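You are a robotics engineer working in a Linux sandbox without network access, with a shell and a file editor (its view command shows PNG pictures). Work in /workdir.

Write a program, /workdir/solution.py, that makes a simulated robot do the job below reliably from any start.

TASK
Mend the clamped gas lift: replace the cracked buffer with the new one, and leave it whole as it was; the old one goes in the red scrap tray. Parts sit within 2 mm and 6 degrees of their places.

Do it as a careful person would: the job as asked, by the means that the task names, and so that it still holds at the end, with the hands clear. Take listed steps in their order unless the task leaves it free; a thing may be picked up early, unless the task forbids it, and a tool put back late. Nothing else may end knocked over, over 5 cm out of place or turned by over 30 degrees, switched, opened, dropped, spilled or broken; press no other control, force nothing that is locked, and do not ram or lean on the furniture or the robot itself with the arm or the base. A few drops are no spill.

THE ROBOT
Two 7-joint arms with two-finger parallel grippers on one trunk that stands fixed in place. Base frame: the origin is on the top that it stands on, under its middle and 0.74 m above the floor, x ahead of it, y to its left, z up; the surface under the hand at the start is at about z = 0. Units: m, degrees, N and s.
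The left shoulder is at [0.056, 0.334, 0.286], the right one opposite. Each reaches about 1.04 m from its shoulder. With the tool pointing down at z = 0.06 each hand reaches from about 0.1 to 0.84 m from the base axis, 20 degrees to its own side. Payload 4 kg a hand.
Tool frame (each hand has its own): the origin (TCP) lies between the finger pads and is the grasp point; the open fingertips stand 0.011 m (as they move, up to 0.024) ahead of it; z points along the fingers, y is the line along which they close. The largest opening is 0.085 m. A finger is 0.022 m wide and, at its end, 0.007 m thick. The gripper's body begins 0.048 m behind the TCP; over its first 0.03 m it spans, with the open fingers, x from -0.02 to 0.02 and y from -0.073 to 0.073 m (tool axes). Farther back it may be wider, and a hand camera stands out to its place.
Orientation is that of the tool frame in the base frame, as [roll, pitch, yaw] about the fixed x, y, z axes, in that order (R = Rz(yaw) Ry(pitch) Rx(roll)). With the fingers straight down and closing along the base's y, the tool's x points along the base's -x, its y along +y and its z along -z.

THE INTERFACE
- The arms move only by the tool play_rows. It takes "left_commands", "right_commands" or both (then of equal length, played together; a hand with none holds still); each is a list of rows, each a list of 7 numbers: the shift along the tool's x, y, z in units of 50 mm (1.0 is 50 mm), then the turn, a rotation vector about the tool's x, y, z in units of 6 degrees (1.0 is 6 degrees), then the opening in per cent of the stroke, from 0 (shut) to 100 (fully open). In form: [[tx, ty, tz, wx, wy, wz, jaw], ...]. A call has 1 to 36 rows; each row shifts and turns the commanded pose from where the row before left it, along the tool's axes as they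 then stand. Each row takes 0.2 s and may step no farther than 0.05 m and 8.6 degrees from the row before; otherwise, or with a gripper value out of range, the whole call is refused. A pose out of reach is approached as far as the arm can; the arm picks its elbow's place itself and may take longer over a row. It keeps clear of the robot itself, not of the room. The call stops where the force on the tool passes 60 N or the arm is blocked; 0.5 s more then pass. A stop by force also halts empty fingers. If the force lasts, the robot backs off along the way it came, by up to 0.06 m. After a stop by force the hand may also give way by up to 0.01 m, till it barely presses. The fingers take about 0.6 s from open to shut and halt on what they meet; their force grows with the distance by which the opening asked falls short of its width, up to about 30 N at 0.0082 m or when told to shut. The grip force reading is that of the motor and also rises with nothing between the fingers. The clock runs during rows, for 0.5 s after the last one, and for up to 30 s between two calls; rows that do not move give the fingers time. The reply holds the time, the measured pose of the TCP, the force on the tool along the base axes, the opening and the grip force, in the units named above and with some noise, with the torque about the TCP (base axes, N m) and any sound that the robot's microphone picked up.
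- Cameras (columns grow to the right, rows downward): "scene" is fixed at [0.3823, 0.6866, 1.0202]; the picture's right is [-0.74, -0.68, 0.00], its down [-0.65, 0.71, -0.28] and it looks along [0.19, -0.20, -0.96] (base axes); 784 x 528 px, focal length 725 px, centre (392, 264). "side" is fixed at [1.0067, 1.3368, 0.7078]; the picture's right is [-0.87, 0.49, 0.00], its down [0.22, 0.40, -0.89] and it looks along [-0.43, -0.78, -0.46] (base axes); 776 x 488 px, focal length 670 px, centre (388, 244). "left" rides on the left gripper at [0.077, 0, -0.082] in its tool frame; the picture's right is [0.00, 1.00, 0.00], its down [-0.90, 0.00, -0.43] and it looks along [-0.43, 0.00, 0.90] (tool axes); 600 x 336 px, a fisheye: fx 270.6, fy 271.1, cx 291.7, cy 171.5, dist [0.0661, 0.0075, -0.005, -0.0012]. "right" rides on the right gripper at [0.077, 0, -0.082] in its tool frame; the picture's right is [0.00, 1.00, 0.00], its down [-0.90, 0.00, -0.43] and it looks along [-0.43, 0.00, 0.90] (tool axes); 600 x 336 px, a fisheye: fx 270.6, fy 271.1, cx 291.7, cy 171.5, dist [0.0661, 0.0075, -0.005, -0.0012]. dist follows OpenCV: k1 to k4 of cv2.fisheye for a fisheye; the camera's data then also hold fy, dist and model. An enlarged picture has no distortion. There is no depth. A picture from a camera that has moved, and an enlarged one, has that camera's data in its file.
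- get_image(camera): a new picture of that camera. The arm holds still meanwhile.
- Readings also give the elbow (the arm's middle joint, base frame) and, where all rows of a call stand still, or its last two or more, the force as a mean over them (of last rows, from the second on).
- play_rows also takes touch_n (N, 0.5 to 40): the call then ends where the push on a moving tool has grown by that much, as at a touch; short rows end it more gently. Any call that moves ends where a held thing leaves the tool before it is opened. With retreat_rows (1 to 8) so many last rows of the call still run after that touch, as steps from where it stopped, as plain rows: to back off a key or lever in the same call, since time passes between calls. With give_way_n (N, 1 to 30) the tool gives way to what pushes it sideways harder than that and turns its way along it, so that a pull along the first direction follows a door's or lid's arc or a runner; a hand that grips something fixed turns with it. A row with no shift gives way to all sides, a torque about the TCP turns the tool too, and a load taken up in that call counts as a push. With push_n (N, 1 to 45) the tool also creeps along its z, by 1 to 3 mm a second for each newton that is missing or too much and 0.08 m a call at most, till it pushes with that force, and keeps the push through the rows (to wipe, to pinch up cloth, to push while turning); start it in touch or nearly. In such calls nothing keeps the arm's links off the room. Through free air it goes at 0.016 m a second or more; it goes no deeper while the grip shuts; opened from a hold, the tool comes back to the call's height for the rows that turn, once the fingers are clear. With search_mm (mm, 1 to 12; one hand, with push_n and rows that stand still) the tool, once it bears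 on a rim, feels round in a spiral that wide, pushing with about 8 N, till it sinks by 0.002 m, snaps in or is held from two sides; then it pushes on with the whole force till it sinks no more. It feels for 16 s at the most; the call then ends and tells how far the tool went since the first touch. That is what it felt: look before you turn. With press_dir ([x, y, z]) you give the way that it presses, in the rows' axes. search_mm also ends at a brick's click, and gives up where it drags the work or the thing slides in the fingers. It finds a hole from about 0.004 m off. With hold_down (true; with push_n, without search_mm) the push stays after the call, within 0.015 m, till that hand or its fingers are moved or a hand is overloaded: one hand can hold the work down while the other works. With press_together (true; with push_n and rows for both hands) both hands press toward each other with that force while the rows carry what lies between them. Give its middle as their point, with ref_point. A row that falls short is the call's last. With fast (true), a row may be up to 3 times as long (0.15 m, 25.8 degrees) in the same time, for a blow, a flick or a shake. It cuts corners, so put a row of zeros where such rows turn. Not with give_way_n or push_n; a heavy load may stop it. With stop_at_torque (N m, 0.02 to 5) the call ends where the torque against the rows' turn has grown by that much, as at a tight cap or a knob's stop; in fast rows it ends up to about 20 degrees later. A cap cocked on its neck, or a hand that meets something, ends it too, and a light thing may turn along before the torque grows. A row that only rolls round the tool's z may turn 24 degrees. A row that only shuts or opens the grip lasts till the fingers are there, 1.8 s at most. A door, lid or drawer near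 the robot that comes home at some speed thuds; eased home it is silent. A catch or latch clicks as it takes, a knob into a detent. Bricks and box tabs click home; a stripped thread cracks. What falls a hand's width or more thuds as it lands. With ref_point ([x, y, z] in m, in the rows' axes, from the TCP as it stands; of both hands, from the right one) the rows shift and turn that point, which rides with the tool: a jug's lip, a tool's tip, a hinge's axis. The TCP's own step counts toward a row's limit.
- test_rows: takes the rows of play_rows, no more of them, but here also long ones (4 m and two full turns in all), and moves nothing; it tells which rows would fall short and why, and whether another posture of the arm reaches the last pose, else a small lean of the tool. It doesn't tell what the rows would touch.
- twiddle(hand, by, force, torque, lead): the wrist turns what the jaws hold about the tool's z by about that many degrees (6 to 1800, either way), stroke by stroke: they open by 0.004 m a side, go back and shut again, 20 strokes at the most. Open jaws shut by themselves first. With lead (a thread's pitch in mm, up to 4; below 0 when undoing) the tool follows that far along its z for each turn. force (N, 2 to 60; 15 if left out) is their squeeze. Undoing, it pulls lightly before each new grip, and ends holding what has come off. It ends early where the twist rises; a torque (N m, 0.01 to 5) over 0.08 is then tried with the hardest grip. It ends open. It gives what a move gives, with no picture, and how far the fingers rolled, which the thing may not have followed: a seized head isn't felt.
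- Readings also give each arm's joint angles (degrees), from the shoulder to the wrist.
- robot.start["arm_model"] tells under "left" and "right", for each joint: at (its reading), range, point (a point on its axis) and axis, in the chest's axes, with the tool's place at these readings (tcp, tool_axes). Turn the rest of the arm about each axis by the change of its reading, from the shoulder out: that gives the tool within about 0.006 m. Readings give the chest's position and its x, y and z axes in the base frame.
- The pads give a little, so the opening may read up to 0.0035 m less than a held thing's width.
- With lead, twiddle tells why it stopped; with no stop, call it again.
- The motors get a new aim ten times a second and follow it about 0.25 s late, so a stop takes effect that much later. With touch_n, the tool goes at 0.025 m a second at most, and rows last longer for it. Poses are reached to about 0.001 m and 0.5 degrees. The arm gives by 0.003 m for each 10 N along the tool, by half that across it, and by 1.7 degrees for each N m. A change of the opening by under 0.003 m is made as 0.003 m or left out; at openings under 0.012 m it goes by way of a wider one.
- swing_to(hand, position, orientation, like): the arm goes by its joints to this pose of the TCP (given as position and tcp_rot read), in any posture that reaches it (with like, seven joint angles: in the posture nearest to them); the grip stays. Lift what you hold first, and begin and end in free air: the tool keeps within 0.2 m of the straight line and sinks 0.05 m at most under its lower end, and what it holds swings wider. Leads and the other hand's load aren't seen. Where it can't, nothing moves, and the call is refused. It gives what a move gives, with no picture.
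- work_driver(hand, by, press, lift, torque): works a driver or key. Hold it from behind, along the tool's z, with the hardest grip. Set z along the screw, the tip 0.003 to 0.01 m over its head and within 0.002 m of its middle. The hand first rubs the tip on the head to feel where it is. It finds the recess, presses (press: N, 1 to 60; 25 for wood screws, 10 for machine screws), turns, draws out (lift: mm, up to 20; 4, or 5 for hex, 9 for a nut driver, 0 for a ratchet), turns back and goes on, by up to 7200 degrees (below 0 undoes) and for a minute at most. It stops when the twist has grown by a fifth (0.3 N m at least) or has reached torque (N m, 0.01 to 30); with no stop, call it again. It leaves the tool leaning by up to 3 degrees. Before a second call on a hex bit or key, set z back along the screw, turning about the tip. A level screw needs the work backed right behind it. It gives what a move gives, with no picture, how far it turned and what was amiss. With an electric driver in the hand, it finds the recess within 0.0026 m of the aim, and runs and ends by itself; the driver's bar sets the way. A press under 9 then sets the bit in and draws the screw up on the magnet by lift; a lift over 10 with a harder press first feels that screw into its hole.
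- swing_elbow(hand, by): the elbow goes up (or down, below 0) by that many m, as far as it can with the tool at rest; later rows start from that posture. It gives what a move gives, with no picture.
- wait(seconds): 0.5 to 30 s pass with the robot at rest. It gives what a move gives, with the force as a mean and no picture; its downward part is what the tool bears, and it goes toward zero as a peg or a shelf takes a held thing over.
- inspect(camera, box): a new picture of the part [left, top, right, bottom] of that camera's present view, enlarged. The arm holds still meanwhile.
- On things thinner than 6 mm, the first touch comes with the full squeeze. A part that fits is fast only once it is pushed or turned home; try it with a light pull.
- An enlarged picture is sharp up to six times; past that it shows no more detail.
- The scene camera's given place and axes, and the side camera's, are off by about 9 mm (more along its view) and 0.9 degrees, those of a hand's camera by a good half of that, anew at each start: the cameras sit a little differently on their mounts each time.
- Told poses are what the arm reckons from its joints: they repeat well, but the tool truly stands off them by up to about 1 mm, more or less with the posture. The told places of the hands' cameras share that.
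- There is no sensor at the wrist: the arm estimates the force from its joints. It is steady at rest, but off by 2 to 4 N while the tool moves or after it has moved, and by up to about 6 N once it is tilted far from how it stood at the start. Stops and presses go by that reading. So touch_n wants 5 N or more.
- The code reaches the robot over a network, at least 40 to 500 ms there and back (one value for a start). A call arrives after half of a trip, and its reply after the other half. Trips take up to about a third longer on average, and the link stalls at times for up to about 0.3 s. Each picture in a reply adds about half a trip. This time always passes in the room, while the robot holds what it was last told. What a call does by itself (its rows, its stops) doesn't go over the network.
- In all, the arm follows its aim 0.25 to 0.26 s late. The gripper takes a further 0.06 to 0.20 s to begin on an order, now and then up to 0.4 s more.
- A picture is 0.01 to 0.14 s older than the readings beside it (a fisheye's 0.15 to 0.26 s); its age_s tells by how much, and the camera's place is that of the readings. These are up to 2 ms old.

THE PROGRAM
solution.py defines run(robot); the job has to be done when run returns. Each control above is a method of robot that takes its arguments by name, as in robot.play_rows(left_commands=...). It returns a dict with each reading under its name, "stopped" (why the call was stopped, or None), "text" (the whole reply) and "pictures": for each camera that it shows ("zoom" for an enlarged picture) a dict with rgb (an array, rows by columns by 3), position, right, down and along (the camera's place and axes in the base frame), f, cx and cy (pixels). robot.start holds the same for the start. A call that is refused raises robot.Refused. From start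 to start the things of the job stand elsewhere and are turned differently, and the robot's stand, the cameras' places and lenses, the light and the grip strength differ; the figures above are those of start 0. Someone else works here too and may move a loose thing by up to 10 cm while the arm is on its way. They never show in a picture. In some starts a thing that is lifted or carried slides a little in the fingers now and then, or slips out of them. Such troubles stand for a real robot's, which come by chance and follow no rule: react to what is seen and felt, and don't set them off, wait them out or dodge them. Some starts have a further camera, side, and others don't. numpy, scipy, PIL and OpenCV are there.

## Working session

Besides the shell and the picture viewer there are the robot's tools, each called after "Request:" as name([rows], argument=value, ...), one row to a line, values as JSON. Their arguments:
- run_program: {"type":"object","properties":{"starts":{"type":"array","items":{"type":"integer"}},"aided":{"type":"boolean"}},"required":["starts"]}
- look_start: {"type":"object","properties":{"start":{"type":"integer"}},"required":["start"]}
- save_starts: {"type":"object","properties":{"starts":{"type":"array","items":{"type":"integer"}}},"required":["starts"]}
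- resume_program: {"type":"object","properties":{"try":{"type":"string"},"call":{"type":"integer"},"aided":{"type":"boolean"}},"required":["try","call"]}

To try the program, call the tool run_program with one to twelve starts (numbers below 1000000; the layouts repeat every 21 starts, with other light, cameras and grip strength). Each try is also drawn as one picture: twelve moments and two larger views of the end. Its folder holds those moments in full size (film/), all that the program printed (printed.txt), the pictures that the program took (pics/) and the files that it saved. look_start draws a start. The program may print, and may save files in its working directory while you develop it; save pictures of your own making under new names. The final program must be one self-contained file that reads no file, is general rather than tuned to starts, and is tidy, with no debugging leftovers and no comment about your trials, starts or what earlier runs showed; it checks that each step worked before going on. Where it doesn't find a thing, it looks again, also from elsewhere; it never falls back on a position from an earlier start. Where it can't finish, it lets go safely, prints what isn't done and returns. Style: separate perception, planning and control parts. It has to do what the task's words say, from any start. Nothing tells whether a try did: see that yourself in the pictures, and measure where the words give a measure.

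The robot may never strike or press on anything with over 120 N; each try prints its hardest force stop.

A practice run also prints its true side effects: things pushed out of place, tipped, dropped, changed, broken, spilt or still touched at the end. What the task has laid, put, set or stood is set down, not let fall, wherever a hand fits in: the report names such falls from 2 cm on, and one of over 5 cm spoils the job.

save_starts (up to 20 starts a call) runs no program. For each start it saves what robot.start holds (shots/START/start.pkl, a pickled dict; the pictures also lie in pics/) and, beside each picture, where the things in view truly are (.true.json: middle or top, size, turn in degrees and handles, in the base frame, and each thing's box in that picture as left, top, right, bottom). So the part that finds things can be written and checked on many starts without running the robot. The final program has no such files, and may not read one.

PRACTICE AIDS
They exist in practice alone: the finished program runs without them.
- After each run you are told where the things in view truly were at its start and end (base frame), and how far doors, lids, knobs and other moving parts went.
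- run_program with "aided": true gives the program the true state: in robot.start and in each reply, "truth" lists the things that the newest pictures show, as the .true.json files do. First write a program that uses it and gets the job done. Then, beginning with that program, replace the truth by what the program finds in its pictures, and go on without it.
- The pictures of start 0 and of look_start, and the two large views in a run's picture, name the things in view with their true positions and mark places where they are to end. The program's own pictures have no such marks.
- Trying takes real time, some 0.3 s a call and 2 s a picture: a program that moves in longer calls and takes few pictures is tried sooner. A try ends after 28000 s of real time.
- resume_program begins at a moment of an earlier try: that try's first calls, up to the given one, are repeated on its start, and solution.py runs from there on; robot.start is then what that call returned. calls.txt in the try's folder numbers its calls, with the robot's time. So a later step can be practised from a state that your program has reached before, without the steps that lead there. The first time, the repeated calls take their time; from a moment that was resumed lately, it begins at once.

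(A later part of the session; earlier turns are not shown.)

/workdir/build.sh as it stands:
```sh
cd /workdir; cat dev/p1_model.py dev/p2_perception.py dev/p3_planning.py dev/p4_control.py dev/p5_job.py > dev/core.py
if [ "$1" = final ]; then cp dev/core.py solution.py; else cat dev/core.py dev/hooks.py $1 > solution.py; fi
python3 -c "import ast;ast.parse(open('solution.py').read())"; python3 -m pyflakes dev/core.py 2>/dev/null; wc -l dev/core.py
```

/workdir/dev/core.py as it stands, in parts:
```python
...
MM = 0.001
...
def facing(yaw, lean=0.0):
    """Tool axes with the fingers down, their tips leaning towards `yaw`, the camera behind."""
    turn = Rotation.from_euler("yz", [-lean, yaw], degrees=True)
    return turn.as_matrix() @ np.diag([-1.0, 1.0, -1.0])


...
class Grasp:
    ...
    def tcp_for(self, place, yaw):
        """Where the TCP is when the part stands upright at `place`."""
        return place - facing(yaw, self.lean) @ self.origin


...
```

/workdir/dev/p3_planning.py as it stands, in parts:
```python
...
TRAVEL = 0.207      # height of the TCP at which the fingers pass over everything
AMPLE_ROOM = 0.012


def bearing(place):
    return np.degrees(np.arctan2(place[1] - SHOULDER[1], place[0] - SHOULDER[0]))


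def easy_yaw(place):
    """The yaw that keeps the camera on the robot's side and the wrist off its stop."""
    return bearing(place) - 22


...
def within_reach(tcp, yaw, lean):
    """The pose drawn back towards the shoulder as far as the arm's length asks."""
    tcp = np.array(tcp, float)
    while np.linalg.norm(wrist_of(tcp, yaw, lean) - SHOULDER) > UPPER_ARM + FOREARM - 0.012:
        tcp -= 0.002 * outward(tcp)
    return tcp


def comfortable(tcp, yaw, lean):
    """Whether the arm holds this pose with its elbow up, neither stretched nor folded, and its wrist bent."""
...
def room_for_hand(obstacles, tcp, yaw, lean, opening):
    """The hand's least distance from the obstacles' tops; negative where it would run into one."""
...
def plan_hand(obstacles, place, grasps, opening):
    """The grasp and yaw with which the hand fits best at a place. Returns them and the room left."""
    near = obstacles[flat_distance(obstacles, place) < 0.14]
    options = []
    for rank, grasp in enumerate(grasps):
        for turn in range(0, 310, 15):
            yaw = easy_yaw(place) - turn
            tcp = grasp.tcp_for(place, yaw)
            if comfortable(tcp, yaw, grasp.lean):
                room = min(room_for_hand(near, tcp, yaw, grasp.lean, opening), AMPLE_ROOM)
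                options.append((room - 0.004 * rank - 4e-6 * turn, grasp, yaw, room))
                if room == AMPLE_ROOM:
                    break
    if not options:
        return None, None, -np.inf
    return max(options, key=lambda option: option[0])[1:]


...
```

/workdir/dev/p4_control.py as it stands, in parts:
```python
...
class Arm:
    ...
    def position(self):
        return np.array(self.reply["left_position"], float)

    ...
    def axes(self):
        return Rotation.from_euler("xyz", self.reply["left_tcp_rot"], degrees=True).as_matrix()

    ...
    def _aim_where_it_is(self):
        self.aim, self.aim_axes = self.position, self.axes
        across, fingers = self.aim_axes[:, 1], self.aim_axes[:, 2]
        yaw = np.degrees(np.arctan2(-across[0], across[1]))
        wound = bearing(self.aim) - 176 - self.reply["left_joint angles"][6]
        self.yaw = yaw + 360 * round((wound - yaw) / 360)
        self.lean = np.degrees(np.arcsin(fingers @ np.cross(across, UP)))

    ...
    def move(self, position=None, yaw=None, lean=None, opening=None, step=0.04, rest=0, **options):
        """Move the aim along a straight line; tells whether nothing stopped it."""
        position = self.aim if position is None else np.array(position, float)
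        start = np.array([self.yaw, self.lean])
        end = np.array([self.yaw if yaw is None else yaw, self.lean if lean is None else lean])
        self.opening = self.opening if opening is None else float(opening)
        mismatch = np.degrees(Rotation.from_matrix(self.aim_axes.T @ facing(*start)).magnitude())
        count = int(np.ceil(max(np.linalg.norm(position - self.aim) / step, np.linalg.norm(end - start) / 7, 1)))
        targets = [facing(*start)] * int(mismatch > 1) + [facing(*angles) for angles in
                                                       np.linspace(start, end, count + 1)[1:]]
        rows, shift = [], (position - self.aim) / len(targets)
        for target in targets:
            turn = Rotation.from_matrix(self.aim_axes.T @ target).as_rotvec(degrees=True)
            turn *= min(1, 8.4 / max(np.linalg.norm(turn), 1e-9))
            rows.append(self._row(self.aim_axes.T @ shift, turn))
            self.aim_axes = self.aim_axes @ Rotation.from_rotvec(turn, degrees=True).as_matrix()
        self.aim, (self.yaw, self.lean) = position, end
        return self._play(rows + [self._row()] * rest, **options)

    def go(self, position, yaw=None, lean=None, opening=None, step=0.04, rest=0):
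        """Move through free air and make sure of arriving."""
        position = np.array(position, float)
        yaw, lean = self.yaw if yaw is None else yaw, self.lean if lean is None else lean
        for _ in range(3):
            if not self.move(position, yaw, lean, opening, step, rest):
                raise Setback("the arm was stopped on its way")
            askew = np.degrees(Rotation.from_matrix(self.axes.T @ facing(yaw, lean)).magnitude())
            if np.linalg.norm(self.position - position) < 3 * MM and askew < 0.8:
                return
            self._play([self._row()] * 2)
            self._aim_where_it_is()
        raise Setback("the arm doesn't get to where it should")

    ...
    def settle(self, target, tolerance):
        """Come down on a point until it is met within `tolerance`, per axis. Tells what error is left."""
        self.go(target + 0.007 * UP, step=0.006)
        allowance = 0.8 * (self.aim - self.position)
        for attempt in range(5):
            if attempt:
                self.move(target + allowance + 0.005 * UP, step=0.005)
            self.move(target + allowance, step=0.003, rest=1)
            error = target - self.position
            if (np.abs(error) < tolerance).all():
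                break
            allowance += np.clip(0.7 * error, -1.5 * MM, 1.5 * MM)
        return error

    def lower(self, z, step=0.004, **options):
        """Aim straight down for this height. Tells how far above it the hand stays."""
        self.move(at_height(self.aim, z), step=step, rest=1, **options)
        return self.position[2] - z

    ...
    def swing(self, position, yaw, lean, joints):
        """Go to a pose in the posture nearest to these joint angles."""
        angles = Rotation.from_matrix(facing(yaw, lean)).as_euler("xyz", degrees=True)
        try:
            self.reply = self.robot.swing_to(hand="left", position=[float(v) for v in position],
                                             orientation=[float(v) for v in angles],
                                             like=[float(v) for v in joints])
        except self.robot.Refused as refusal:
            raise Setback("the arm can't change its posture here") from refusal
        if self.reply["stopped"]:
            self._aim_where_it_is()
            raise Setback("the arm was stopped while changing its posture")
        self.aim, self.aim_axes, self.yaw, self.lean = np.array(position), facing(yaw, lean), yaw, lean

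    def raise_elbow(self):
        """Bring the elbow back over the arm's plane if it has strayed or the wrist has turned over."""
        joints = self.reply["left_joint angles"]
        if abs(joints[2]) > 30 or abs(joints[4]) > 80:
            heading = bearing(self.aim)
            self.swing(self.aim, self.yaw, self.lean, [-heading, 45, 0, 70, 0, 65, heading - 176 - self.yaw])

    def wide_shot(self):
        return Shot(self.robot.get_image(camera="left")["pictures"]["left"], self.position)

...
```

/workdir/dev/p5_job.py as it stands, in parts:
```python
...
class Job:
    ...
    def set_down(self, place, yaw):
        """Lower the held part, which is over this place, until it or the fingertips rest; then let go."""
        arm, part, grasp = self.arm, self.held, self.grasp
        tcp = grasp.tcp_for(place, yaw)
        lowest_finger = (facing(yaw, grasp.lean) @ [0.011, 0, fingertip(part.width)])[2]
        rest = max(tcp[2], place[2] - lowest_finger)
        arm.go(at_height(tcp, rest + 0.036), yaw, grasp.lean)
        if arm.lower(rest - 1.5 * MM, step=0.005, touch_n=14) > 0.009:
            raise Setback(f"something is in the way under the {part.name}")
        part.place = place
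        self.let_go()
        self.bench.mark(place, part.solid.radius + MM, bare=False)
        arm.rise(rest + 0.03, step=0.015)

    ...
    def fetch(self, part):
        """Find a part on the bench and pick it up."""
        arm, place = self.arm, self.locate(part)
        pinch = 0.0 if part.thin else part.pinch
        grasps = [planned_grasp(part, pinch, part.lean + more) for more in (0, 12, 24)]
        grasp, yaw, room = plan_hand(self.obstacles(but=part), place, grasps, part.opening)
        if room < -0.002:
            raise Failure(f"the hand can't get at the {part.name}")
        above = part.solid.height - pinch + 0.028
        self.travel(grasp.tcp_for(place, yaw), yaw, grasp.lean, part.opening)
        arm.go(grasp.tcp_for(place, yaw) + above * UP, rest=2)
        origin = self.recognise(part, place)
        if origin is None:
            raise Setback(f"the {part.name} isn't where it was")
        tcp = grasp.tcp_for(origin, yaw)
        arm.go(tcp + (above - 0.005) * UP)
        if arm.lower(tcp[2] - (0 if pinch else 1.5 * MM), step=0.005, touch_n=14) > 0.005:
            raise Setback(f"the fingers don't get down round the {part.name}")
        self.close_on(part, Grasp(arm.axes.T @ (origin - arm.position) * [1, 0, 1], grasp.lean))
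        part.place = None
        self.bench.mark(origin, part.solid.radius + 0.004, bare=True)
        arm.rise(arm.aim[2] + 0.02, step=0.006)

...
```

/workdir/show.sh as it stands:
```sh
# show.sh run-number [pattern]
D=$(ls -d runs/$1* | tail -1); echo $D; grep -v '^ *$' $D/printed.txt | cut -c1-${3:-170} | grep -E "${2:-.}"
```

```bash
cd /workdir; python3 - <<'EOF'
s=open('dev/p3_planning.py').read()
old=s[s.index('        for turn in range(0, 310, 15):'):s.index('    if not options:')]
new='''        for turn in sorted(range(-45, 310, 15), key=abs):
            yaw = easy_yaw(place) - turn
            tcp = grasp.tcp_for(place, yaw)
            if abs((yaw - bearing(place)) * grasp.lean) < LEANING_TURN and comfortable(tcp, yaw, grasp.lean):
                room = min(room_for_hand(near, tcp, yaw, grasp.lean, opening), AMPLE_ROOM)
                options.append((room - 0.004 * rank - 4e-6 * abs(turn), grasp, yaw, room))
                if room == AMPLE_ROOM:
                    break
'''
s=s.replace(old,new)
s=s.replace('''AMPLE_ROOM = 0.012
''','''AMPLE_ROOM = 0.012
LEANING_TURN = 1650  # lean times turn off the arm's plane, beyond which the wrist swings too wide
''')
open('dev/p3_planning.py','w').write(s)

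s=open('dev/p4_control.py').read()
s=s.replace('''        self.aim, self.aim_axes = self.position, self.axes
        across''','''        self.aim, self.aim_axes, self.drift = self.position, self.axes, np.zeros(3)
        across''')
s=s.replace("rows, shift = [], (position - self.aim) / len(targets)","rows, shift = [], (position - self.aim - self.drift) / len(targets)")
s=s.replace("        self.aim, (self.yaw, self.lean) = position, end\n","        self.aim, self.drift, (self.yaw, self.lean) = position, np.zeros(3), end\n")
s=s.replace('''            askew = np.degrees(Rotation.from_matrix(self.axes.T @ facing(yaw, lean)).magnitude())
            if np.linalg.norm(self.position - position) < 3 * MM and askew < 0.8:
                return
''','''            askew = Rotation.from_matrix(self.aim_axes.T @ self.axes).as_rotvec(degrees=True)
            if np.linalg.norm(self.position - position) < 3 * MM and np.linalg.norm(askew) < 0.8:
                self.drift = (self.position - position) / 2
                self.aim_axes = self.aim_axes @ Rotation.from_rotvec(askew / 2, degrees=True).as_matrix()
                return
''')
s=s.replace('''"""Move through free air and make sure of arriving."""''','''"""Move through free air and make sure of arriving. The next move makes up for half of what is left."""''')
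s=s.replace("allowance = 0.8 * (self.aim - self.position)","allowance = -0.6 * self.drift")
s=s.replace('''        self.aim, self.aim_axes, self.yaw, self.lean = np.array(position), facing(yaw, lean), yaw, lean
''','''        self.aim, self.aim_axes, self.drift = np.array(position), facing(yaw, lean), np.zeros(3)
        self.yaw, self.lean = yaw, lean
''')
old=s[s.index('    def raise_elbow(self'):s.index('    def wide_shot(self')]
new='''    def regain_posture(self):
        """Bring elbow and wrist back to the middle of their ranges if they have strayed."""
        joints = self.reply["left_joint angles"]
        if abs(joints[2]) > 30 or joints[3] < 12 or abs(joints[4]) > 80 or joints[5] > 110:
            heading, yaw = bearing(self.aim), easy_yaw(self.aim)
            self.swing(within_reach(self.aim, yaw, self.lean), yaw, self.lean,
                       [-heading, 45, 0, 70, 0, 65, heading - 176 - yaw])

'''
s=s.replace(old,new)
open('dev/p4_control.py','w').write(s)

s=open('dev/p5_job.py').read()
s=s.replace('raise_elbow','regain_posture')
s=s.replace('''        if arm.lower(tcp[2] - (0 if pinch else 1.5 * MM), step=0.005, touch_n=14) > 0.005:
            raise''','''        arm.lower(tcp[2] - (5 * MM if part.thin else 0), step=0.005, touch_n=16)
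        if arm.position[2] > tcp[2] + (MM if part.thin else 3 * MM):
            raise''')
s=s.replace("arm.lower(rest - 1.5 * MM, step=0.005, touch_n=14) > 0.009","arm.lower(rest - 2 * MM, step=0.005, touch_n=14) > 0.009")
open('dev/p5_job.py','w').write(s)
EOF
sh build.sh
```

```text
1338 dev/core.py
```

Request:
run_program(starts=[1,3,4,5,6,7], aided=true)

```text
start 1: the program ran to its end; ended at 77 s after 39 calls; force stops 1, the hardest at 60 N; side effects: gl clip is still touched; picture: runs/025_start1/film.png
truly, at the start (base frame, m): new buffer middle [0.617, 0.452, 0.008], turned -166.0 degrees; outer sleeve middle [0.708, 0.508, 0.094], turned -135.0 degrees; copper washer middle [0.708, 0.508, 0.153], turned -135.0 degrees; retaining cap middle [0.708, 0.508, 0.163], turned -135.0 degrees; scrap tray top [0.47, 0.406, 0.004], turned 114.0 degrees; red scrap tray middle [0.47, 0.406, 0.013], turned 114.0 degrees
truly, at the end (base frame, m): new buffer middle [0.617, 0.452, 0.008], turned -166.0 degrees; outer sleeve middle [0.708, 0.508, 0.094], turned -132.0 degrees; copper washer middle [0.708, 0.508, 0.153], turned -132.0 degrees; retaining cap middle [0.709, 0.511, 0.208], turned -111.0 degrees; scrap tray top [0.47, 0.406, 0.004], turned 114.0 degrees; leaflet middle [0.684, 0.235, 0.133], turned -130.0 degrees; red scrap tray middle [0.47, 0.406, 0.013], turned 114.0 degrees

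start 3: the program ran to its end; ended at 554 s after 329 calls; force stops 0; side effects: none; picture: runs/025_start3/film.png
truly, at the start (base frame, m): new buffer middle [0.567, 0.5, 0.008], turned 52.0 degrees; outer sleeve middle [0.708, 0.508, 0.094], turned -135.0 degrees; copper washer middle [0.708, 0.508, 0.153], turned -135.0 degrees; retaining cap middle [0.708, 0.508, 0.163], turned -135.0 degrees; scrap tray top [0.475, 0.346, 0.004], turned -135.0 degrees; red scrap tray middle [0.475, 0.346, 0.013], turned -135.0 degrees; leaflet middle [0.715, 0.305, 0.133], turned -137.0 degrees
truly, at the end (base frame, m): new buffer middle [0.707, 0.508, 0.123], turned 33.0 degrees; outer sleeve middle [0.708, 0.509, 0.094], turned -112.0 degrees; copper washer middle [0.708, 0.508, 0.153], turned -99.0 degrees; retaining cap middle [0.708, 0.508, 0.163], turned -150.0 degrees; cracked buffer middle [0.476, 0.344, 0.012], turned -148.0 degrees; scrap tray top [0.475, 0.346, 0.004], turned -135.0 degrees; red scrap tray middle [0.475, 0.346, 0.013], turned -135.0 degrees; leaflet middle [0.715, 0.305, 0.133], turned -137.0 degrees

start 4: the program ran to its end; ended at 399 s after 215 calls; force stops 0; side effects: none; picture: runs/025_start4/film.png
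truly, at the start (base frame, m): new buffer middle [0.596, 0.522, 0.008], turned 144.0 degrees; outer sleeve middle [0.673, 0.473, 0.094], turned -135.0 degrees; copper washer middle [0.673, 0.473, 0.153], turned -135.0 degrees; retaining cap middle [0.673, 0.473, 0.163], turned -135.0 degrees; scrap tray top [0.438, 0.391, 0.004], turned -153.0 degrees; red scrap tray middle [0.438, 0.391, 0.013], turned -153.0 degrees; leaflet middle [0.641, 0.214, 0.133], turned -139.0 degrees
truly, at the end (base frame, m): new buffer middle [0.673, 0.473, 0.123], turned 105.0 degrees; bearing race middle [0.659, 0.61, 0.002], turned -86.0 degrees; ball cage middle [0.555, 0.447, 0.003], turned -165.0 degrees; bearing race middle [0.532, 0.501, 0.002], turned -127.0 degrees; outer sleeve middle [0.466, 0.279, 0.058], turned -156.0 degrees; copper washer middle [0.569, 0.376, 0.001], turned -142.0 degrees; retaining cap middle [0.61, 0.586, 0.007], turned -38.0 degrees; cracked buffer middle [0.438, 0.389, 0.012], turned -155.0 degrees; scrap tray top [0.438, 0.391, 0.004], turned -153.0 degrees; red scrap tray middle [0.438, 0.391, 0.013], turned -153.0 degrees; leaflet middle [0.641, 0.214, 0.133], turned -139.0 degrees

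start 5: the program ran to its end; ended at 521 s after 344 calls; force stops 0; side effects: none; picture: runs/025_start5/film.png
truly, at the start (base frame, m): new buffer middle [0.48, 0.482, 0.008], turned 168.0 degrees; outer sleeve middle [0.708, 0.508, 0.094], turned -135.0 degrees; copper washer middle [0.708, 0.508, 0.153], turned -135.0 degrees; retaining cap middle [0.708, 0.508, 0.163], turned -135.0 degrees; scrap tray top [0.582, 0.401, 0.004], turned -130.0 degrees; red scrap tray middle [0.582, 0.401, 0.013], turned -130.0 degrees
truly, at the end (base frame, m): new buffer middle [0.708, 0.508, 0.123], turned 180.0 degrees; outer sleeve middle [0.708, 0.509, 0.094], turned -142.0 degrees; copper washer middle [0.719, 0.504, 0.156], turned -99.0 degrees; retaining cap middle [0.478, 0.302, 0.007], turned -170.0 degrees; cracked buffer middle [0.581, 0.399, 0.012], turned -149.0 degrees; scrap tray top [0.582, 0.401, 0.004], turned -130.0 degrees; red scrap tray middle [0.582, 0.401, 0.013], turned -130.0 degrees; leaflet middle [0.686, 0.275, 0.133], turned -135.0 degrees

start 6: the program ran to its end; ended at 582 s after 373 calls; force stops 0; side effects: none; picture: runs/025_start6/film.png
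truly, at the start (base frame, m): new buffer middle [0.645, 0.654, 0.008], turned 101.0 degrees; outer sleeve middle [0.708, 0.508, 0.094], turned -135.0 degrees; copper washer middle [0.708, 0.508, 0.153], turned -135.0 degrees; retaining cap middle [0.708, 0.508, 0.163], turned -135.0 degrees; scrap tray top [0.474, 0.346, 0.004], turned -135.0 degrees; red scrap tray middle [0.474, 0.346, 0.013], turned -135.0 degrees
truly, at the end (base frame, m): new buffer middle [0.707, 0.508, 0.123], turned 88.0 degrees; outer sleeve middle [0.708, 0.509, 0.094], turned -134.0 degrees; copper washer middle [0.708, 0.508, 0.153], turned -52.0 degrees; retaining cap middle [0.708, 0.508, 0.163], turned -126.0 degrees; cracked buffer middle [0.476, 0.344, 0.012], turned -163.0 degrees; scrap tray top [0.475, 0.346, 0.004], turned -135.0 degrees; red scrap tray middle [0.475, 0.346, 0.013], turned -135.0 degrees; leaflet middle [0.727, 0.286, 0.133], turned -132.0 degrees

start 7: the program ran to its end; ended at 427 s after 299 calls; force stops 0; side effects: none; picture: runs/025_start7/film.png
truly, at the start (base frame, m): new buffer middle [0.55, 0.52, 0.008], turned -170.0 degrees; outer sleeve middle [0.708, 0.508, 0.094], turned -135.0 degrees; copper washer middle [0.708, 0.508, 0.153], turned -135.0 degrees; retaining cap middle [0.708, 0.508, 0.163], turned -135.0 degrees; scrap tray top [0.475, 0.346, 0.004], turned -135.0 degrees; red scrap tray middle [0.475, 0.346, 0.013], turned -135.0 degrees
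truly, at the end (base frame, m): new buffer middle [0.708, 0.508, 0.123], turned -101.0 degrees; outer sleeve middle [0.708, 0.508, 0.094], turned -135.0 degrees; copper washer middle [0.708, 0.509, 0.153], turned -177.0 degrees; retaining cap middle [0.61, 0.404, 0.007], turned -146.0 degrees; cracked buffer middle [0.475, 0.344, 0.012], turned -148.0 degrees; scrap tray top [0.475, 0.346, 0.004], turned -135.0 degrees; leaflet middle [0.701, 0.256, 0.133], turned -135.0 degrees; red scrap tray middle [0.475, 0.346, 0.013], turned -135.0 degrees
```

```bash
cd /workdir; sh show.sh 025_start1 | tail -12; for k in 3 4 5 6 7; do sh show.sh 025_start$k 'SETBACK|RECOV|REFUS|stopped|False|calls|Stop|could' 200 | head -20; done
```

```text
[29]    ! swing_to stopped (left hand): the force on the tool passed its limit at 60 N (the readings are from after the stop); th p [674.6 472.1 164.4] F [1.9, 2.8, 1.2] 
[29] SETBACK in pull_cap : the arm was stopped while changing its posture p [674.6 472.1 164.4] aim [674.6 472.1 164.4] w 0.0281 q [ -34   44  -20   76   -7   49 -132]
[29] RECOVER cap
[32]   seat cap True [0.5 0. ] 0.57
[34]    ! swing_to p [698.9 512.4 222.1] F [1.6, 3.2, 0.0] w 0.0284 q [ -62   58  -72   81   46   43 -165]
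[37] grip cap w 17.7 g 36.3 z 182.1 settle [ 0.2  0.1 -0.5]/2
[38]    ! play_rows heard: pop p [699.6 512.1 226.7] F [0.6, 3.7, -0.7] w 0.0177 q [ -59   51  -61   82   30   37 -155]
[39]    ! swing_to p [699.3 511.6 227.3] F [2.5, 4.3, -0.2] w 0.0177 q [ -28   33   -5   90  -35   28 -122]
Stopped: there is no free place for the cap. Not done: take off the cap; take off the copper washer; take off the sleeve; take off the upper race; take off the ball cage;
[39] RECOVER cap
The hand could not be withdrawn: there is no free place for the cap.
calls 39 pics 12 cpu 8 real 78
runs/025_start3
[209]    ! play_rows heard: thud stopped in row 5 (left hand): the held thing left the tool; the commanded pose is now the measured one p [644.6 484.  206. ] F [-1.8, 0.3, 1.3] w 0.0 q [   6   51   52
[209] SETBACK in move : it left the fingers p [644.6 484.  206. ] aim [644.6 484.  206. ] w 0.0 q [   6   51   52   59  -38   85 -152]
[209] RECOVER upper race
calls 329 pics 65 cpu 16 real 675
runs/025_start4
[162] SETBACK in go : the arm doesn't get to where it should p [660.5 610.1 206.7] aim [660.5 610.1 206.7] w 0.0356 q [  -7   72  100   37  -87  111 -176]
[162] RECOVER lower race
[172] SETBACK in go : the arm doesn't get to where it should p [660.7 610.6 206.9] aim [660.7 610.6 206.9] w 0.0356 q [  -8   72  100   37  -87  111 -176]
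[172] RECOVER lower race
[182] SETBACK in go : the arm doesn't get to where it should p [661.  610.1 207. ] aim [661.  610.1 207. ] w 0.0356 q [  -8   72  100   37  -86  110 -175]
[182] RECOVER lower race
[192] SETBACK in go : the arm doesn't get to where it should p [660.5 610.6 206.5] aim [660.5 610.6 206.5] w 0.0356 q [  -8   72  100   37  -86  110 -176]
[192] RECOVER lower race
[202] SETBACK in go : the arm doesn't get to where it should p [660.3 610.1 206.9] aim [660.3 610.1 206.9] w 0.0356 q [  -7   72  100   37  -87  111 -176]
[202] RECOVER lower race
[212] SETBACK in go : the arm doesn't get to where it should p [661.  610.  206.8] aim [661.  610.  206.8] w 0.0356 q [  -8   72  101   37  -87  111 -176]
Stopped: lower race: the arm doesn't get to where it should. Not done: fit the lower race; fit the ball cage; fit the upper race; fit the sleeve; fit the copper washer; fit the cap; press the cap home
calls 215 pics 39 cpu 12 real 415
runs/025_start5
[261]    ! play_rows stopped in row 3 (left hand): the held thing left the tool; the commanded pose is now the measured one p [581.2 578.  130.5] F [-1.1, -0.1, -0.2] w 0.0 q [ -18   45   14   72  -11
[261] SETBACK in move : it left the fingers p [581.2 578.  130.5] aim [581.2 578.  130.5] w 0.0 q [ -18   45   14   72  -11   64 -120]
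[261] RECOVER copper washer
[277]    ! play_rows stopped in row 1 (left hand): the held thing left the tool; the commanded pose is now the measured one p [708.1 507.7 207.1] F [-1.3, -0.6, 0.5] w 0.0 q [ -11   58   20   30  -16 
[277] SETBACK in move : it left the fingers p [708.1 507.7 207.1] aim [708.1 507.7 207.1] w 0.0 q [ -11   58   20   30  -16   93 -152]
[277] RECOVER copper washer
[280]   seat copper washer False [-1.5  1.4] 0.18
Stopped: the copper washer wasn't found. Not done: fit the copper washer; fit the cap; press the cap home; check the scrap tray.
calls 344 pics 109 cpu 24 real 626
runs/025_start6
[87]   seat lower race False [-1.4 -0.3] 0.25
[88] SETBACK in take_off : the lower race clings to the ball cage p [708.1 507.9 158.9] aim [707.8 508.2 159.3] w 0.0217 q [ -13   59   10   38   -9   84 -154]
[88] RECOVER ball cage
[275]    ! play_rows heard: thud stopped in row 4 (left hand): the held thing left the tool; the commanded pose is now the measured one p [708.9 508.3 188.7] F [0.9, -1.7, 1.3] w 0.0 q [  -4   61   44
[275] SETBACK in move : it left the fingers p [708.9 508.3 188.7] aim [708.9 508.3 188.7] w 0.0 q [  -4   61   44   34  -37   92 -145]
[275] RECOVER copper washer
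[280]   seat copper washer False [-1.8  0.9] 0.15
[295]    ! play_rows stopped in row 4 (left hand): the held thing left the tool; the commanded pose is now the measured one p [652.7 596.9 147.8] F [1.3, -1.5, 1.4] w 0.0 q [ -10   58   43   49  -36  
[295] SETBACK in move : it left the fingers p [652.7 596.9 147.8] aim [652.7 596.9 147.8] w 0.0 q [ -10   58   43   49  -36   82 -141]
[295] RECOVER copper washer
[309]    ! play_rows stopped in row 3 (left hand): the held thing left the tool; the commanded pose is now the measured one p [651.7 594.8 104.6] F [0.6, 0.1, -0.2] w 0.0 q [ -15   58   24   53  -21  
[309] SETBACK in move : it left the fingers p [651.7 594.8 104.6] aim [651.7 594.8 104.6] w 0.0 q [ -15   58   24   53  -21   73 -147]
[309] RECOVER copper washer
calls 373 pics 75 cpu 17 real 680
runs/025_start7
[179] SETBACK in fetch : the ball cage isn't where it was p [513.1 470.5  56.4] aim [513.1 470.4  56.9] w 0.0323 q [ -11   40    9  100   -9   40 -150]
[179] RECOVER ball cage
[281]    ! play_rows stopped in row 5 (left hand): the arm was blocked (hand on something outside); the commanded pose is now the m p [709.9 508.3 180.2] F [1.8, -0.5, -1.5] w 0.0082 q [ -13   60    9
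[281] SETBACK in go : the arm was stopped on its way p [709.9 508.3 180.2] aim [709.9 508.3 180.2] w 0.0082 q [ -13   60    9   30   -8   91 -155]
[281] RECOVER copper washer
[284]    ! play_rows stopped in row 2 (left hand): the arm was blocked (hand on something outside); the commanded pose is now the m p [710.5 508.2 180.2] F [0.0, -1.4, -2.6] w 0.0082 q [ -13   63   10
[284] SETBACK in go : the arm was stopped on its way p [710.5 508.2 180.2] aim [710.5 508.2 180.2] w 0.0082 q [ -13   63   10   25   -8   95 -155]
[284] RECOVER copper washer
[287]    ! play_rows stopped in row 2 (left hand): the arm was blocked (hand on something outside); the commanded pose is now the m p [710.7 508.  180.2] F [0.7, -1.5, -4.4] w 0.0082 q [ -13   64   10
[287] SETBACK in go : the arm was stopped on its way p [710.7 508.  180.2] aim [710.7 508.  180.2] w 0.0082 q [ -13   64   10   23   -8   96 -155]
[287] RECOVER copper washer
[290]    ! play_rows stopped in row 2 (left hand): the arm was blocked (hand on something outside); the commanded pose is now the m p [710.5 507.9 180.2] F [0.2, -1.4, -3.7] w 0.0082 q [ -13   63   11
[290] SETBACK in go : the arm was stopped on its way p [710.5 507.9 180.2] aim [710.5 507.9 180.2] w 0.0082 q [ -13   63   11   25   -8   95 -155]
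[290] RECOVER copper washer
[293]    ! play_rows stopped in row 2 (left hand): the arm was blocked (hand on something outside); the commanded pose is now the m p [710.5 508.  180.2] F [-0.2, -1.2, -3.6] w 0.0082 q [ -13   63   1
[293] SETBACK in go : the arm was stopped on its way p [710.5 508.  180.2] aim [710.5 508.  180.2] w 0.0082 q [ -13   63   11   24   -8   96 -155]
[293] RECOVER copper washer
[296]    ! play_rows stopped in row 2 (left hand): the arm was blocked (hand on something outside); the commanded pose is now the m p [710.5 508.  180.3] F [0.1, -0.9, -3.9] w 0.0082 q [ -13   63   11
[296] SETBACK in go : the arm was stopped on its way p [710.5 508.  180.3] aim [710.5 508.  180.3] w 0.0082 q [ -13   63   11   24   -9   96 -154]
```

```bash
cd /workdir; sh show.sh 025_start4 . 230 | sed -n 1,200p | grep -vE 'seat|grip|felt' | head -32; sh show.sh 025_start5 . 200 | grep -E '^\[2[5-8]' 
```

```text
runs/025_start4
[16] calib [ 80.   -0.5 -78.4] [-0.   0.3  0.1] [672.6 472.9   0. ] misfit 0.3
[27] tray (array([438.6, 390.9,   0.9]), 30) buffer [596.6 520.9   0.9] tone [-0.08, 0.06, 5.13]
[29]    ! swing_to p [667.3 475.  223.4] F [-1.0, -0.8, -2.1] w 0.0283 q [ -58   53  -71   83   45   50 -168]
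[33]    ! play_rows heard: pop p [667.5 475.1 228.4] F [-0.7, -0.9, -2.9] w 0.0179 q [ -53   44  -55   83   24   44 -155]
[34]    ! swing_to p [667.8 475.  228.7] F [0.0, -0.3, -2.1] w 0.0179 q [ -20   30    0   89  -24   37 -134]
[39]   set [610.6 584.9   0.9] yaw 47 lean 30 room 7 q [  10   51   44  104  -70   18 -149]
[41]    ! swing_to p [606.6 580.9 207.2] F [0.0, 0.1, -2.0] w 0.0281 q [ -31   29    2   96  -30   32 -127]
[53]   set [568.6 374.9   0.9] yaw -17 lean 0 room 12 q [   0   44    8   92   -8   45 -150]
[60]   grasp [ 27.    0.  102.7] -> [ 26.5  -0.  103.4] lean 15.0->15.4 score 0.61 w 49.7
[65]   set [466.6 278.9   0.9] yaw -30 lean 15 room 12 q [   1   19   -1  122  -16   25 -138]
[80]   set [532.6 500.9   0.9] yaw -3 lean 0 room 12 q [ -12   43   12   94  -12   44 -147]
[95]   set [556.6 446.9   0.9] yaw -39 lean 0 room 12 q [ -10   44    5   92   -5   44 -123]
[110]   set [658.6 608.9   0.9] yaw 33 lean 0 room 12 q [  -8   67   49   52  -46   76 -167]
[112]    ! swing_to p [658.2 608.3 207. ] F [0.7, 0.6, 0.3] w 0.0348 q [ -17   56   30   37  -25   91 -148]
[119]   tray [438.6 388.9   0.9] 30 0.61
[124]   set [438.6 388.9   4.9] yaw -29 lean 0 room 7 q [   6   33   21  118  -21   33 -121]
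[127]   tray [438.6 388.9   0.9] 30 0.57
[128]   intray True [438.6 388.9   4.9] 0.59
[129]    ! swing_to p [454.1 391.1 207.6] F [-1.1, 0.5, 0.5] w 0.0343 q [  16   20   33  105  -12   59 -144]
[132]   seen new buffer [596.6 520.9   0.9] -> [596.8 522.2   0.9] [0.68] [0.31, -1.38, 0.03] | 596,520:1.10 554,448:0.41 568,380:0.40 608,584:0.34
[135]   seen new buffer [596.8 522.2   0.9] -> [596.1 521.5   0.9] [0.66] [0.31, -1.42, -0.06] | yaw 27 lean 0 room 9
[142]   grasp [-0.3  0.  27.9] -> [-0.5 -0.  28.4] lean 0.0->-0.7 score 0.48 w 17.2
[146]   ledge True -5.7 F [0.6, 0.3, 0.8] settle [-0.  -0.5  0.7]/2
[156]   seen lower race [658.6 608.9   0.9] -> [660.  610.    0.9] [0.58] [0.15, -0.21, -0.33] | 658,608:0.81 556,446:0.74 664,426:0.40 712,700:0.40
[162] SETBACK in go : the arm doesn't get to where it should p [660.5 610.1 206.7] aim [660.5 610.1 206.7] w 0.0356 q [  -7   72  100   37  -87  111 -176]
[162] RECOVER lower race
[163]    ! swing_to p [660.6 610.  206.7] F [-0.7, 1.0, -0.2] w 0.0356 q [ -17   57   30   36  -25   91 -148]
[166]   seen lower race [660.  610.    0.9] -> [659.8 609.9   0.9] [0.58] [0.16, -0.21, -0.3] | 658,608:0.84 556,446:0.75 712,698:0.40 662,426:0.40
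[172] SETBACK in go : the arm doesn't get to where it should p [660.7 610.6 206.9] aim [660.7 610.6 206.9] w 0.0356 q [  -8   72  100   37  -87  111 -176]
[172] RECOVER lower race
[173]    ! swing_to p [660.4 610.7 207.3] F [0.0, 1.0, 0.0] w 0.0356 q [ -17   57   31   36  -25   91 -148]
[27] tray (array([580.3, 398.1,   0.1]), 50) buffer [478.3 480.1   0.1] tone [-0.07, 0.04, 5.08]
[250]   seat sleeve True [-0.1  0.6] 0.44
[253]   seen copper washer [580.3 578.1   0.1] -> [580.8 577.4   0.1] [0.72] [0.65, -0.65, -0.76] | 580,576:1.09 478,294:0.42
[256]   seen copper washer [580.8 577.4   0.1] -> [581.2 578.1   0.1] [0.67] [0.67, -0.7, -0.75] | yaw -27 lean 0 room 12
[259] grip copper washer w 28.0 g 31.7 z 23.9 settle 
[261]    ! play_rows stopped in row 3 (left hand): the held thing left the tool; the commanded pose is now the measured one p [581.2 578.  130.5] F [-1.1, -0.1, -0.2] w 0.0 q [ -18   45   14   72  -11
[261] SETBACK in move : it left the fingers p [581.2 578.  130.5] aim [581.2 578.  130.5] w 0.0 q [ -18   45   14   72  -11   64 -120]
[261] RECOVER copper washer
[266]   seen copper washer [581.2 578.    0.1] -> [583.  581.3   0.1] [0.72] [0.65, -0.65, -0.8] | 582,580:1.11 476,294:0.42
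[269]   seen copper washer [583.  581.3   0.1] -> [583.4 581.8   0.1] [0.68] [0.67, -0.7, -0.75] | yaw -27 lean 0 room 12
[272] grip copper washer w 28.0 g 31.7 z 23.7 settle 
[276]   grasp [-0.8 -0.  22.5] -> [-0.5  0.  24. ] lean 0.0->0.0 score 0.67 w 28.0
[277]    ! play_rows stopped in row 1 (left hand): the held thing left the tool; the commanded pose is now the measured one p [708.1 507.7 207.1] F [-1.3, -0.6, 0.5] w 0.0 q [ -11   58   20   30  -16 
[277] SETBACK in move : it left the fingers p [708.1 507.7 207.1] aim [708.1 507.7 207.1] w 0.0 q [ -11   58   20   30  -16   93 -152]
[277] RECOVER copper washer
[280]   seat copper washer False [-1.5  1.4] 0.18
[283]   seen copper washer [708.3 508.1   0.1] -> None [0.11, 0.11] [0.01, -0.08, -0.81] | 738,212:0.51 714,696:0.34 748,730:0.34 816,592:0.32
[284]   seen copper washer [720.3 548.1   0.1] -> None [0.16, 0.19] [0.01, -0.13, -0.44] | yaw -27 lean 0 room 12
[285]   seen copper washer [738.3 212.1   0.1] -> None [0.3, 0.32] [0.51, -0.35, -0.5] | yaw -27 lean 0 room 12
[286]   seen copper washer [816.3 592.1   0.1] -> None [0.11, 0.12] [0.31, -0.49, -0.17] | yaw -27 lean 0 room 12
[289]   seen copper washer [708.3 508.1   0.1] -> None [0.11, 0.12] [0.02, -0.08, -0.87] | 740,246:0.44 712,694:0.33 748,730:0.33 718,548:0.30
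```

```bash
cd /workdir; sh show.sh 025_start6 . 130 | grep -E '^\[(2[6-9]|3[0-3])'; sh show.sh 025_start7 . 130 | grep -E '^\[(2[6-7]|280)'; sh show.sh 025_start3 . 130 | grep -E '^\[(20|21|22)'; for k in 3 4 5 6 7; do sh show.sh 025_start$k 'grip (copper|cap)' | tr '\n' ' '; echo; done
```

```text
[27] tray (array([473.8, 344.1,  -0.3]), 40) buffer [643.8 654.1  -0.3] tone [-0.17, 0.11, 5.01]
[29]    ! swing_to p [703.  510.7 222.3] F [-0.7, -1.9, 0.3] w 0.0277 q [ -55   57  -70   73   45   55 -166]
[32] grip cap w 17.5 g 30.8 z 182.7 settle [-0.2 -0.4  0.4]/2
[33]    ! play_rows heard: pop p [702.5 510.1 227.7] F [-0.7, -2.4, -1.1] w 0.0175 q [ -53   51  -60   73   33   50 -158]
[262]   seen copper washer [573.8 548.1  -0.3] -> [573.7 548.7  -0.3] [0.72] [0.65, -0.64, -0.84] | 573,548:1.11 611,402:0.40 665,
[265]   seen copper washer [573.7 548.7  -0.3] -> [574.  548.6  -0.3] [0.67] [0.67, -0.68, -0.88] | yaw 1 lean 0 room 12
[268] grip copper washer w 27.7 g 31.2 z 23.8 settle 
[272]   grasp [ 0.2 -0.  22.8] -> [ 0.8 -0.  24. ] lean 0.0->0.0 score 0.66 w 27.7
[275]    ! play_rows heard: thud stopped in row 4 (left hand): the held thing left the tool; the commanded pose is now the measure
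[275] SETBACK in move : it left the fingers p [708.9 508.3 188.7] aim [708.9 508.3 188.7] w 0.0 q [  -4   61   44   34  -37   92 -
[275] RECOVER copper washer
[278]    ! swing_to p [708.8 508.5 207.1] F [0.2, -0.9, -0.1] w 0.038 q [  -6   61   43   30  -36   96 -147]
[280]   seat copper washer False [-1.8  0.9] 0.15
[283]   seen copper washer [707.8 508.1  -0.3] -> None [0.1, 0.11] [0.02, -0.07, -0.71] | 651,596:1.07 609,402:0.38 811,598:0.38 7
[284]   seen copper washer [651.8 596.1  -0.3] -> [652.8 597.7  -0.3] [0.73] [0.63, -0.57, -0.53] | yaw 1 lean 0 room 12
[287]   seen copper washer [652.8 597.7  -0.3] -> [652.7 597.4  -0.3] [0.72] [0.65, -0.64, -0.71] | 651,596:1.06 609,402:0.40 747,
[290]   seen copper washer [652.7 597.4  -0.3] -> [653.  596.8  -0.3] [0.67] [0.67, -0.69, -0.87] | yaw 2 lean 0 room 12
[293] grip copper washer w 27.7 g 30.9 z 23.6 settle 
[295]    ! play_rows stopped in row 4 (left hand): the held thing left the tool; the commanded pose is now the measured one p [652
[295] SETBACK in move : it left the fingers p [652.7 596.9 147.8] aim [652.7 596.9 147.8] w 0.0 q [ -10   58   43   49  -36   82 -
[295] RECOVER copper washer
[298]    ! swing_to p [653.  596.9 206.9] F [0.3, -2.1, -0.3] w 0.038 q [ -17   54   24   41  -19   88 -150]
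[301]   seen copper washer [652.7 596.9  -0.3] -> [652.2 595.1  -0.3] [0.72] [0.65, -0.65, -0.76] | 651,594:1.00 749,660:0.41 609,
[304]   seen copper washer [652.2 595.1  -0.3] -> [652.3 595.   -0.3] [0.67] [0.66, -0.69, -0.74] | yaw 2 lean 0 room 12
[307] grip copper washer w 27.7 g 31.2 z 23.5 settle 
[309]    ! play_rows stopped in row 3 (left hand): the held thing left the tool; the commanded pose is now the measured one p [651
[309] SETBACK in move : it left the fingers p [651.7 594.8 104.6] aim [651.7 594.8 104.6] w 0.0 q [ -15   58   24   53  -21   73 -
[309] RECOVER copper washer
[314]   seen copper washer [651.7 594.8  -0.3] -> [649.9 597.3  -0.3] [0.72] [0.65, -0.65, -0.81] | 649,596:1.02 747,662:0.42 609,
[317]   seen copper washer [649.9 597.3  -0.3] -> [649.9 596.7  -0.3] [0.67] [0.66, -0.69, -0.77] | yaw 2 lean 0 room 12
[320] grip copper washer w 28.1 g 30.7 z 23.4 settle 
[324]   grasp [ 0.1 -0.  22.6] -> [ 1.3 -0.  23.8] lean 0.0->0.0 score 0.69 w 28.1
[328]   ledge True -3.0 F [0.9, 0.6, 0.2] settle [-0.2 -0.  -0.6]/2
[329]   seated dz [ 0.3 -0.3  0.3] F [-0.8, -0.1, 3.7]
[333]   seat copper washer True [ 0.5 -0.3] 0.64
[336]   seen cap [609.8 404.1  -0.3] -> [610.2 404.5  -0.3] [0.69] [1.02, -0.22, -1.14] | 609,404:1.26 535,352:0.58 457,276:0.57 4
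[339]   seen cap [610.2 404.5  -0.3] -> [609.8 404.6  -0.3] [0.63] [0.98, -0.19, -0.96] | yaw -15 lean 0 room 12
[27] tray (array([475.5, 342.5,   0.5]), 50) buffer [545.5 518.5   0.5] tone [-0.13, 0.11, 4.91]
[260]   seat sleeve True [0.3 0.2] 0.44
[263]   seen copper washer [579.5 578.5   0.5] -> [579.5 578.7   0.5] [0.72] [0.65, -0.63, -0.64] | 579,578:1.14 611,398:0.42
[266]   seen copper washer [579.5 578.7   0.5] -> [579.9 579.2   0.5] [0.69] [0.66, -0.68, -0.61] | yaw -27 lean 0 room 12
[269] grip copper washer w 27.5 g 41.2 z 24.0 settle 
[273]   grasp [ 0.5 -0.  22.3] -> [ 0.4  0.  23.9] lean 0.0->0.0 score 0.65 w 27.5
[277]   ledge True -3.4 F [0.8, -1.4, -1.0] settle [-0.3  0.1 -0.4]/2
[20]   felt 193.4 exp 193.3 F 6.1
[200]   seen upper race [531.7 440.3   0.1] -> [531.9 439.8   0.1] [0.63] [0.15, -0.21, -0.13] | 531,440:0.91 577,578:0.39 593,426
[203]   seen upper race [531.9 439.8   0.1] -> [532.3 439.7   0.1] [0.62] [0.15, -0.22, -0.42] | yaw 36 lean 0 room 12
[206] grip upper race w 23.2 g 39.6 z 24.0 settle 
[209]    ! play_rows heard: thud stopped in row 5 (left hand): the held thing left the tool; the commanded pose is now the measure
[209] SETBACK in move : it left the fingers p [644.6 484.  206. ] aim [644.6 484.  206. ] w 0.0 q [   6   51   52   59  -38   85 -
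[209] RECOVER upper race
[211]    ! swing_to p [644.6 484.  205.6] F [-0.8, 0.6, 0.3] w 0.0348 q [ -13   45    4   58   -3   77 -156]
[214]   seen upper race [644.6 484.    0.1] -> None [0.06, 0.12] [-0.01, 0.01, -0.14] | 633,440:0.97 747,736:0.45 577,578:0.39 591
[215]   seen upper race [633.7 440.3   0.1] -> [633.6 441.6   0.1] [0.62] [0.15, -0.22, -0.08] | yaw 36 lean 0 room 12
[218]   seen upper race [633.6 441.6   0.1] -> [633.7 441.5   0.1] [0.63] [0.15, -0.21, -0.08] | 633,440:0.89 747,736:0.45 577,578
[221]   seen upper race [633.7 441.5   0.1] -> [633.8 441.6   0.1] [0.64] [0.16, -0.24, -0.2] | yaw 19 lean 12 room 12
[224] grip upper race w 23.2 g 40.1 z 25.7 settle 
[228]   grasp [ 7.7  0.  23.7] -> [ 7.5 -0.  24.8] lean 12.0->12.0 score 0.55 w 23.2
runs/025_start3 [32] grip cap w 17.7 g 39.9 z 182.2 settle [ 0.7 -0.6  0.6]/2 [44] grip copper washer w 27.2 g 39.8 z 174.7 settle [-0.3 -0.4 -0.1]/2 [276] grip copper washer w 27.9 g 39.9 z 23.7 settle  [300] grip cap w 18.1 g 39.7 z 28.9 settle  
runs/025_start4 [32] grip cap w 17.9 g 42.9 z 183.2 settle [-0.1 -0.2  0.1]/2 [45] grip copper washer w 27.6 g 42.1 z 175.4 settle [ 0.5 -0.3  0.1]/2 
runs/025_start5 [32] grip cap w 17.6 g 32.3 z 182.5 settle [0.2 0.3 0.4]/2 [44] grip copper washer w 28.0 g 31.8 z 174.5 settle [-0.2 -0.2 -0.2]/2 [259] grip copper washer w 28.0 g 31.7 z 23.9 settle  [272] grip copper washer w 28.0 g 31.7 z 23.7 settle  
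runs/025_start6 [32] grip cap w 17.5 g 30.8 z 182.7 settle [-0.2 -0.4  0.4]/2 [44] grip copper washer w 27.7 g 30.8 z 174.3 settle [-0.4 -0.1 -0.3]/2 [268] grip copper washer w 27.7 g 31.2 z 23.8 settle  [293] grip copper washer w 27.7 g 30.9 z 23.6 settle  [307] grip copper washer w 27.7 g 31.2 z 23.5 settle  [320] grip copper washer w 28.1 g 30.7 z 23.4 settle  [342] grip cap w 17.5 g 31.0 z 28.2 settle  
runs/025_start7 [32] grip cap w 17.7 g 40.4 z 183.7 settle [ 0.1 -0.3  0.6]/2 [44] grip copper washer w 27.5 g 40.9 z 174.3 settle [-0.6  0.4  0.2]/2 [269] grip copper washer w 27.5 g 41.2 z 24.0 settle  
```

```bash
cd /workdir; for k in 3 5 6 7; do sh show.sh 025_start$k 'grasp|grip' | sed -E 's/ +/ /g; s/settle.*//; s/lean//; s/score//; s/g [0-9.]+ z/z/' | awk '/grip/{g=$0; next} {print g " |" $0; g=""}' | cut -c1-150; done
```

```text
 |runs/025_start3
[57] grip sleeve w 48.5 z 143.5  |[59] grasp [ 27. 0. 102.7] -> [ 26.8 -0. 103.7]  15.0->15.3  0.58 w 48.5
[136] grip new buffer w 19.2 z 28.4  |[140] grasp [ 0.2 0. 28. ] -> [-0.8 0. 29.1]  0.0->-0.4  0.60 w 19.2
[162] grip lower race w 23.2 z 23.9  |[166] grasp [-0. 0. 22.9] -> [-0. 0. 24.1]  0.0->0.0  0.55 w 23.2
[184] grip ball cage w 20.3 z 24.0  |[188] grasp [ 0.6 -0. 23.2] -> [ 0.3 0. 24.6]  0.0->0.0  0.66 w 20.3
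[224] grip upper race w 23.2 z 25.7  |[228] grasp [ 7.7 0. 23.7] -> [ 7.5 -0. 24.8]  12.0->12.0  0.55 w 23.2
[248] grip sleeve w 48.5 z 107.0  |[252] grasp [ 26.8 0. 102.5] -> [ 27. 0. 103.3]  15.0->15.4  0.59 w 48.5
[276] grip copper washer w 27.9 z 23.7  |[280] grasp [ 0.5 -0. 22.4] -> [ 0.8 0. 23.9]  0.0->0.0  0.68 w 27.9
[300] grip cap w 18.1 z 28.9  |[304] grasp [ 0.3 -0. 29. ] -> [-0.7 0. 29.6]  0.0->-1.8  0.59 w 18.1
 |runs/025_start5
[57] grip sleeve w 48.8 z 143.2  |[59] grasp [ 27. 0. 102.7] -> [ 27.8 0. 103.4]  15.0->15.7  0.60 w 48.4
[135] grip new buffer w 19.2 z 28.3  |[139] grasp [ 0.1 0. 27.8] -> [-0.7 0. 28.7]  0.0->-0.3  0.63 w 19.2
[159] grip lower race w 24.8 z 24.0  |[163] grasp [-0. 0. 22.9] -> [-0.5 0. 24.3]  0.0->0.0  0.63 w 24.8
[185] grip ball cage w 22.0 z 23.9  |[189] grasp [ 0.2 -0. 23.1] -> [ 0.2 0. 24.5]  0.0->0.0  0.74 w 22.0
[207] grip upper race w 24.8 z 23.9  |[211] grasp [ 0.1 -0. 22.7] -> [-0.5 0. 24.3]  0.0->0.0  0.64 w 24.8
[231] grip sleeve w 48.4 z 107.0  |[235] grasp [ 27.2 -0. 103.2] -> [ 27. 0. 103.3]  15.0->15.4  0.60 w 48.4
[272] grip copper washer w 28.0 z 23.7  |[276] grasp [-0.8 -0. 22.5] -> [-0.5 0. 24. ]  0.0->0.0  0.67 w 28.0
 |runs/025_start6
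[57] grip sleeve w 49.8 z 142.6  |[59] grasp [ 27. 0. 102.7] -> [ 26.8 -0. 103.2]  15.0->15.7  0.63 w 49.8
[148] grip new buffer w 19.4 z 28.2  |[152] grasp [-0.4 -0. 28. ] -> [-1.2 -0. 30.1]  0.0->-0.7  0.63 w 19.4
[172] grip lower race w 23.2 z 23.6  |[176] grasp [ 0.2 -0. 23. ] -> [ 0.9 -0. 24.2]  0.0->0.0  0.56 w 23.2
[194] grip ball cage w 21.7 z 23.9  |[198] grasp [-0.4 0. 23.3] -> [-2. -0. 24.7]  0.0->-0.4  0.73 w 21.7
[218] grip upper race w 24.7 z 23.8  |[222] grasp [-0.4 -0. 23.2] -> [ 0.1 -0. 24.2]  0.0->0.0  0.63 w 24.7
[240] grip sleeve w 49.8 z 106.4  |[244] grasp [ 27.4 -0. 102.8] -> [ 27.4 -0. 102.9]  15.0->15.4  0.61 w 49.8
[268] grip copper washer w 27.7 z 23.8  |[272] grasp [ 0.2 -0. 22.8] -> [ 0.8 -0. 24. ]  0.0->0.0  0.66 w 27.7
[320] grip copper washer w 28.1 z 23.4  |[324] grasp [ 0.1 -0. 22.6] -> [ 1.3 -0. 23.8]  0.0->0.0  0.69 w 28.1
[342] grip cap w 17.5 z 28.2  |[346] grasp [-0. -0. 28.4] -> [-1.2 -0. 29.8]  0.0->-0.3  0.59 w 17.5
 |runs/025_start7
[57] grip sleeve w 49.6 z 143.6  |[59] grasp [ 27. 0. 102.7] -> [ 27.1 0. 103.1]  15.0->15.3  0.61 w 49.6
[136] grip new buffer w 18.7 z 29.2  |[140] grasp [ 0.4 -0. 28.3] -> [ 0.1 0. 28.9]  0.0->-0.3  0.60 w 18.7
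[160] grip lower race w 23.1 z 24.0  |[164] grasp [ 0.3 -0. 22.5] -> [ 0.3 0. 24.1]  0.0->0.0  0.56 w 23.1
[193] grip ball cage w 20.4 z 24.1  |[197] grasp [ 0.1 -0. 22.9] -> [-0.7 0. 24.4]  0.0->-0.4  0.67 w 20.4
[217] grip upper race w 24.8 z 24.0  |[221] grasp [ 0.3 -0. 22.5] -> [ 0.6 0. 24.1]  0.0->0.0  0.62 w 24.8
[241] grip sleeve w 49.6 z 106.8  |[245] grasp [ 27. -0. 102.6] -> [ 27.3 -0. 102.8]  15.0->15.7  0.54 w 49.6
[269] grip copper washer w 27.5 z 24.0  |[273] grasp [ 0.5 -0. 22.3] -> [ 0.4 0. 23.9]  0.0->0.0  0.65 w 27.5
```

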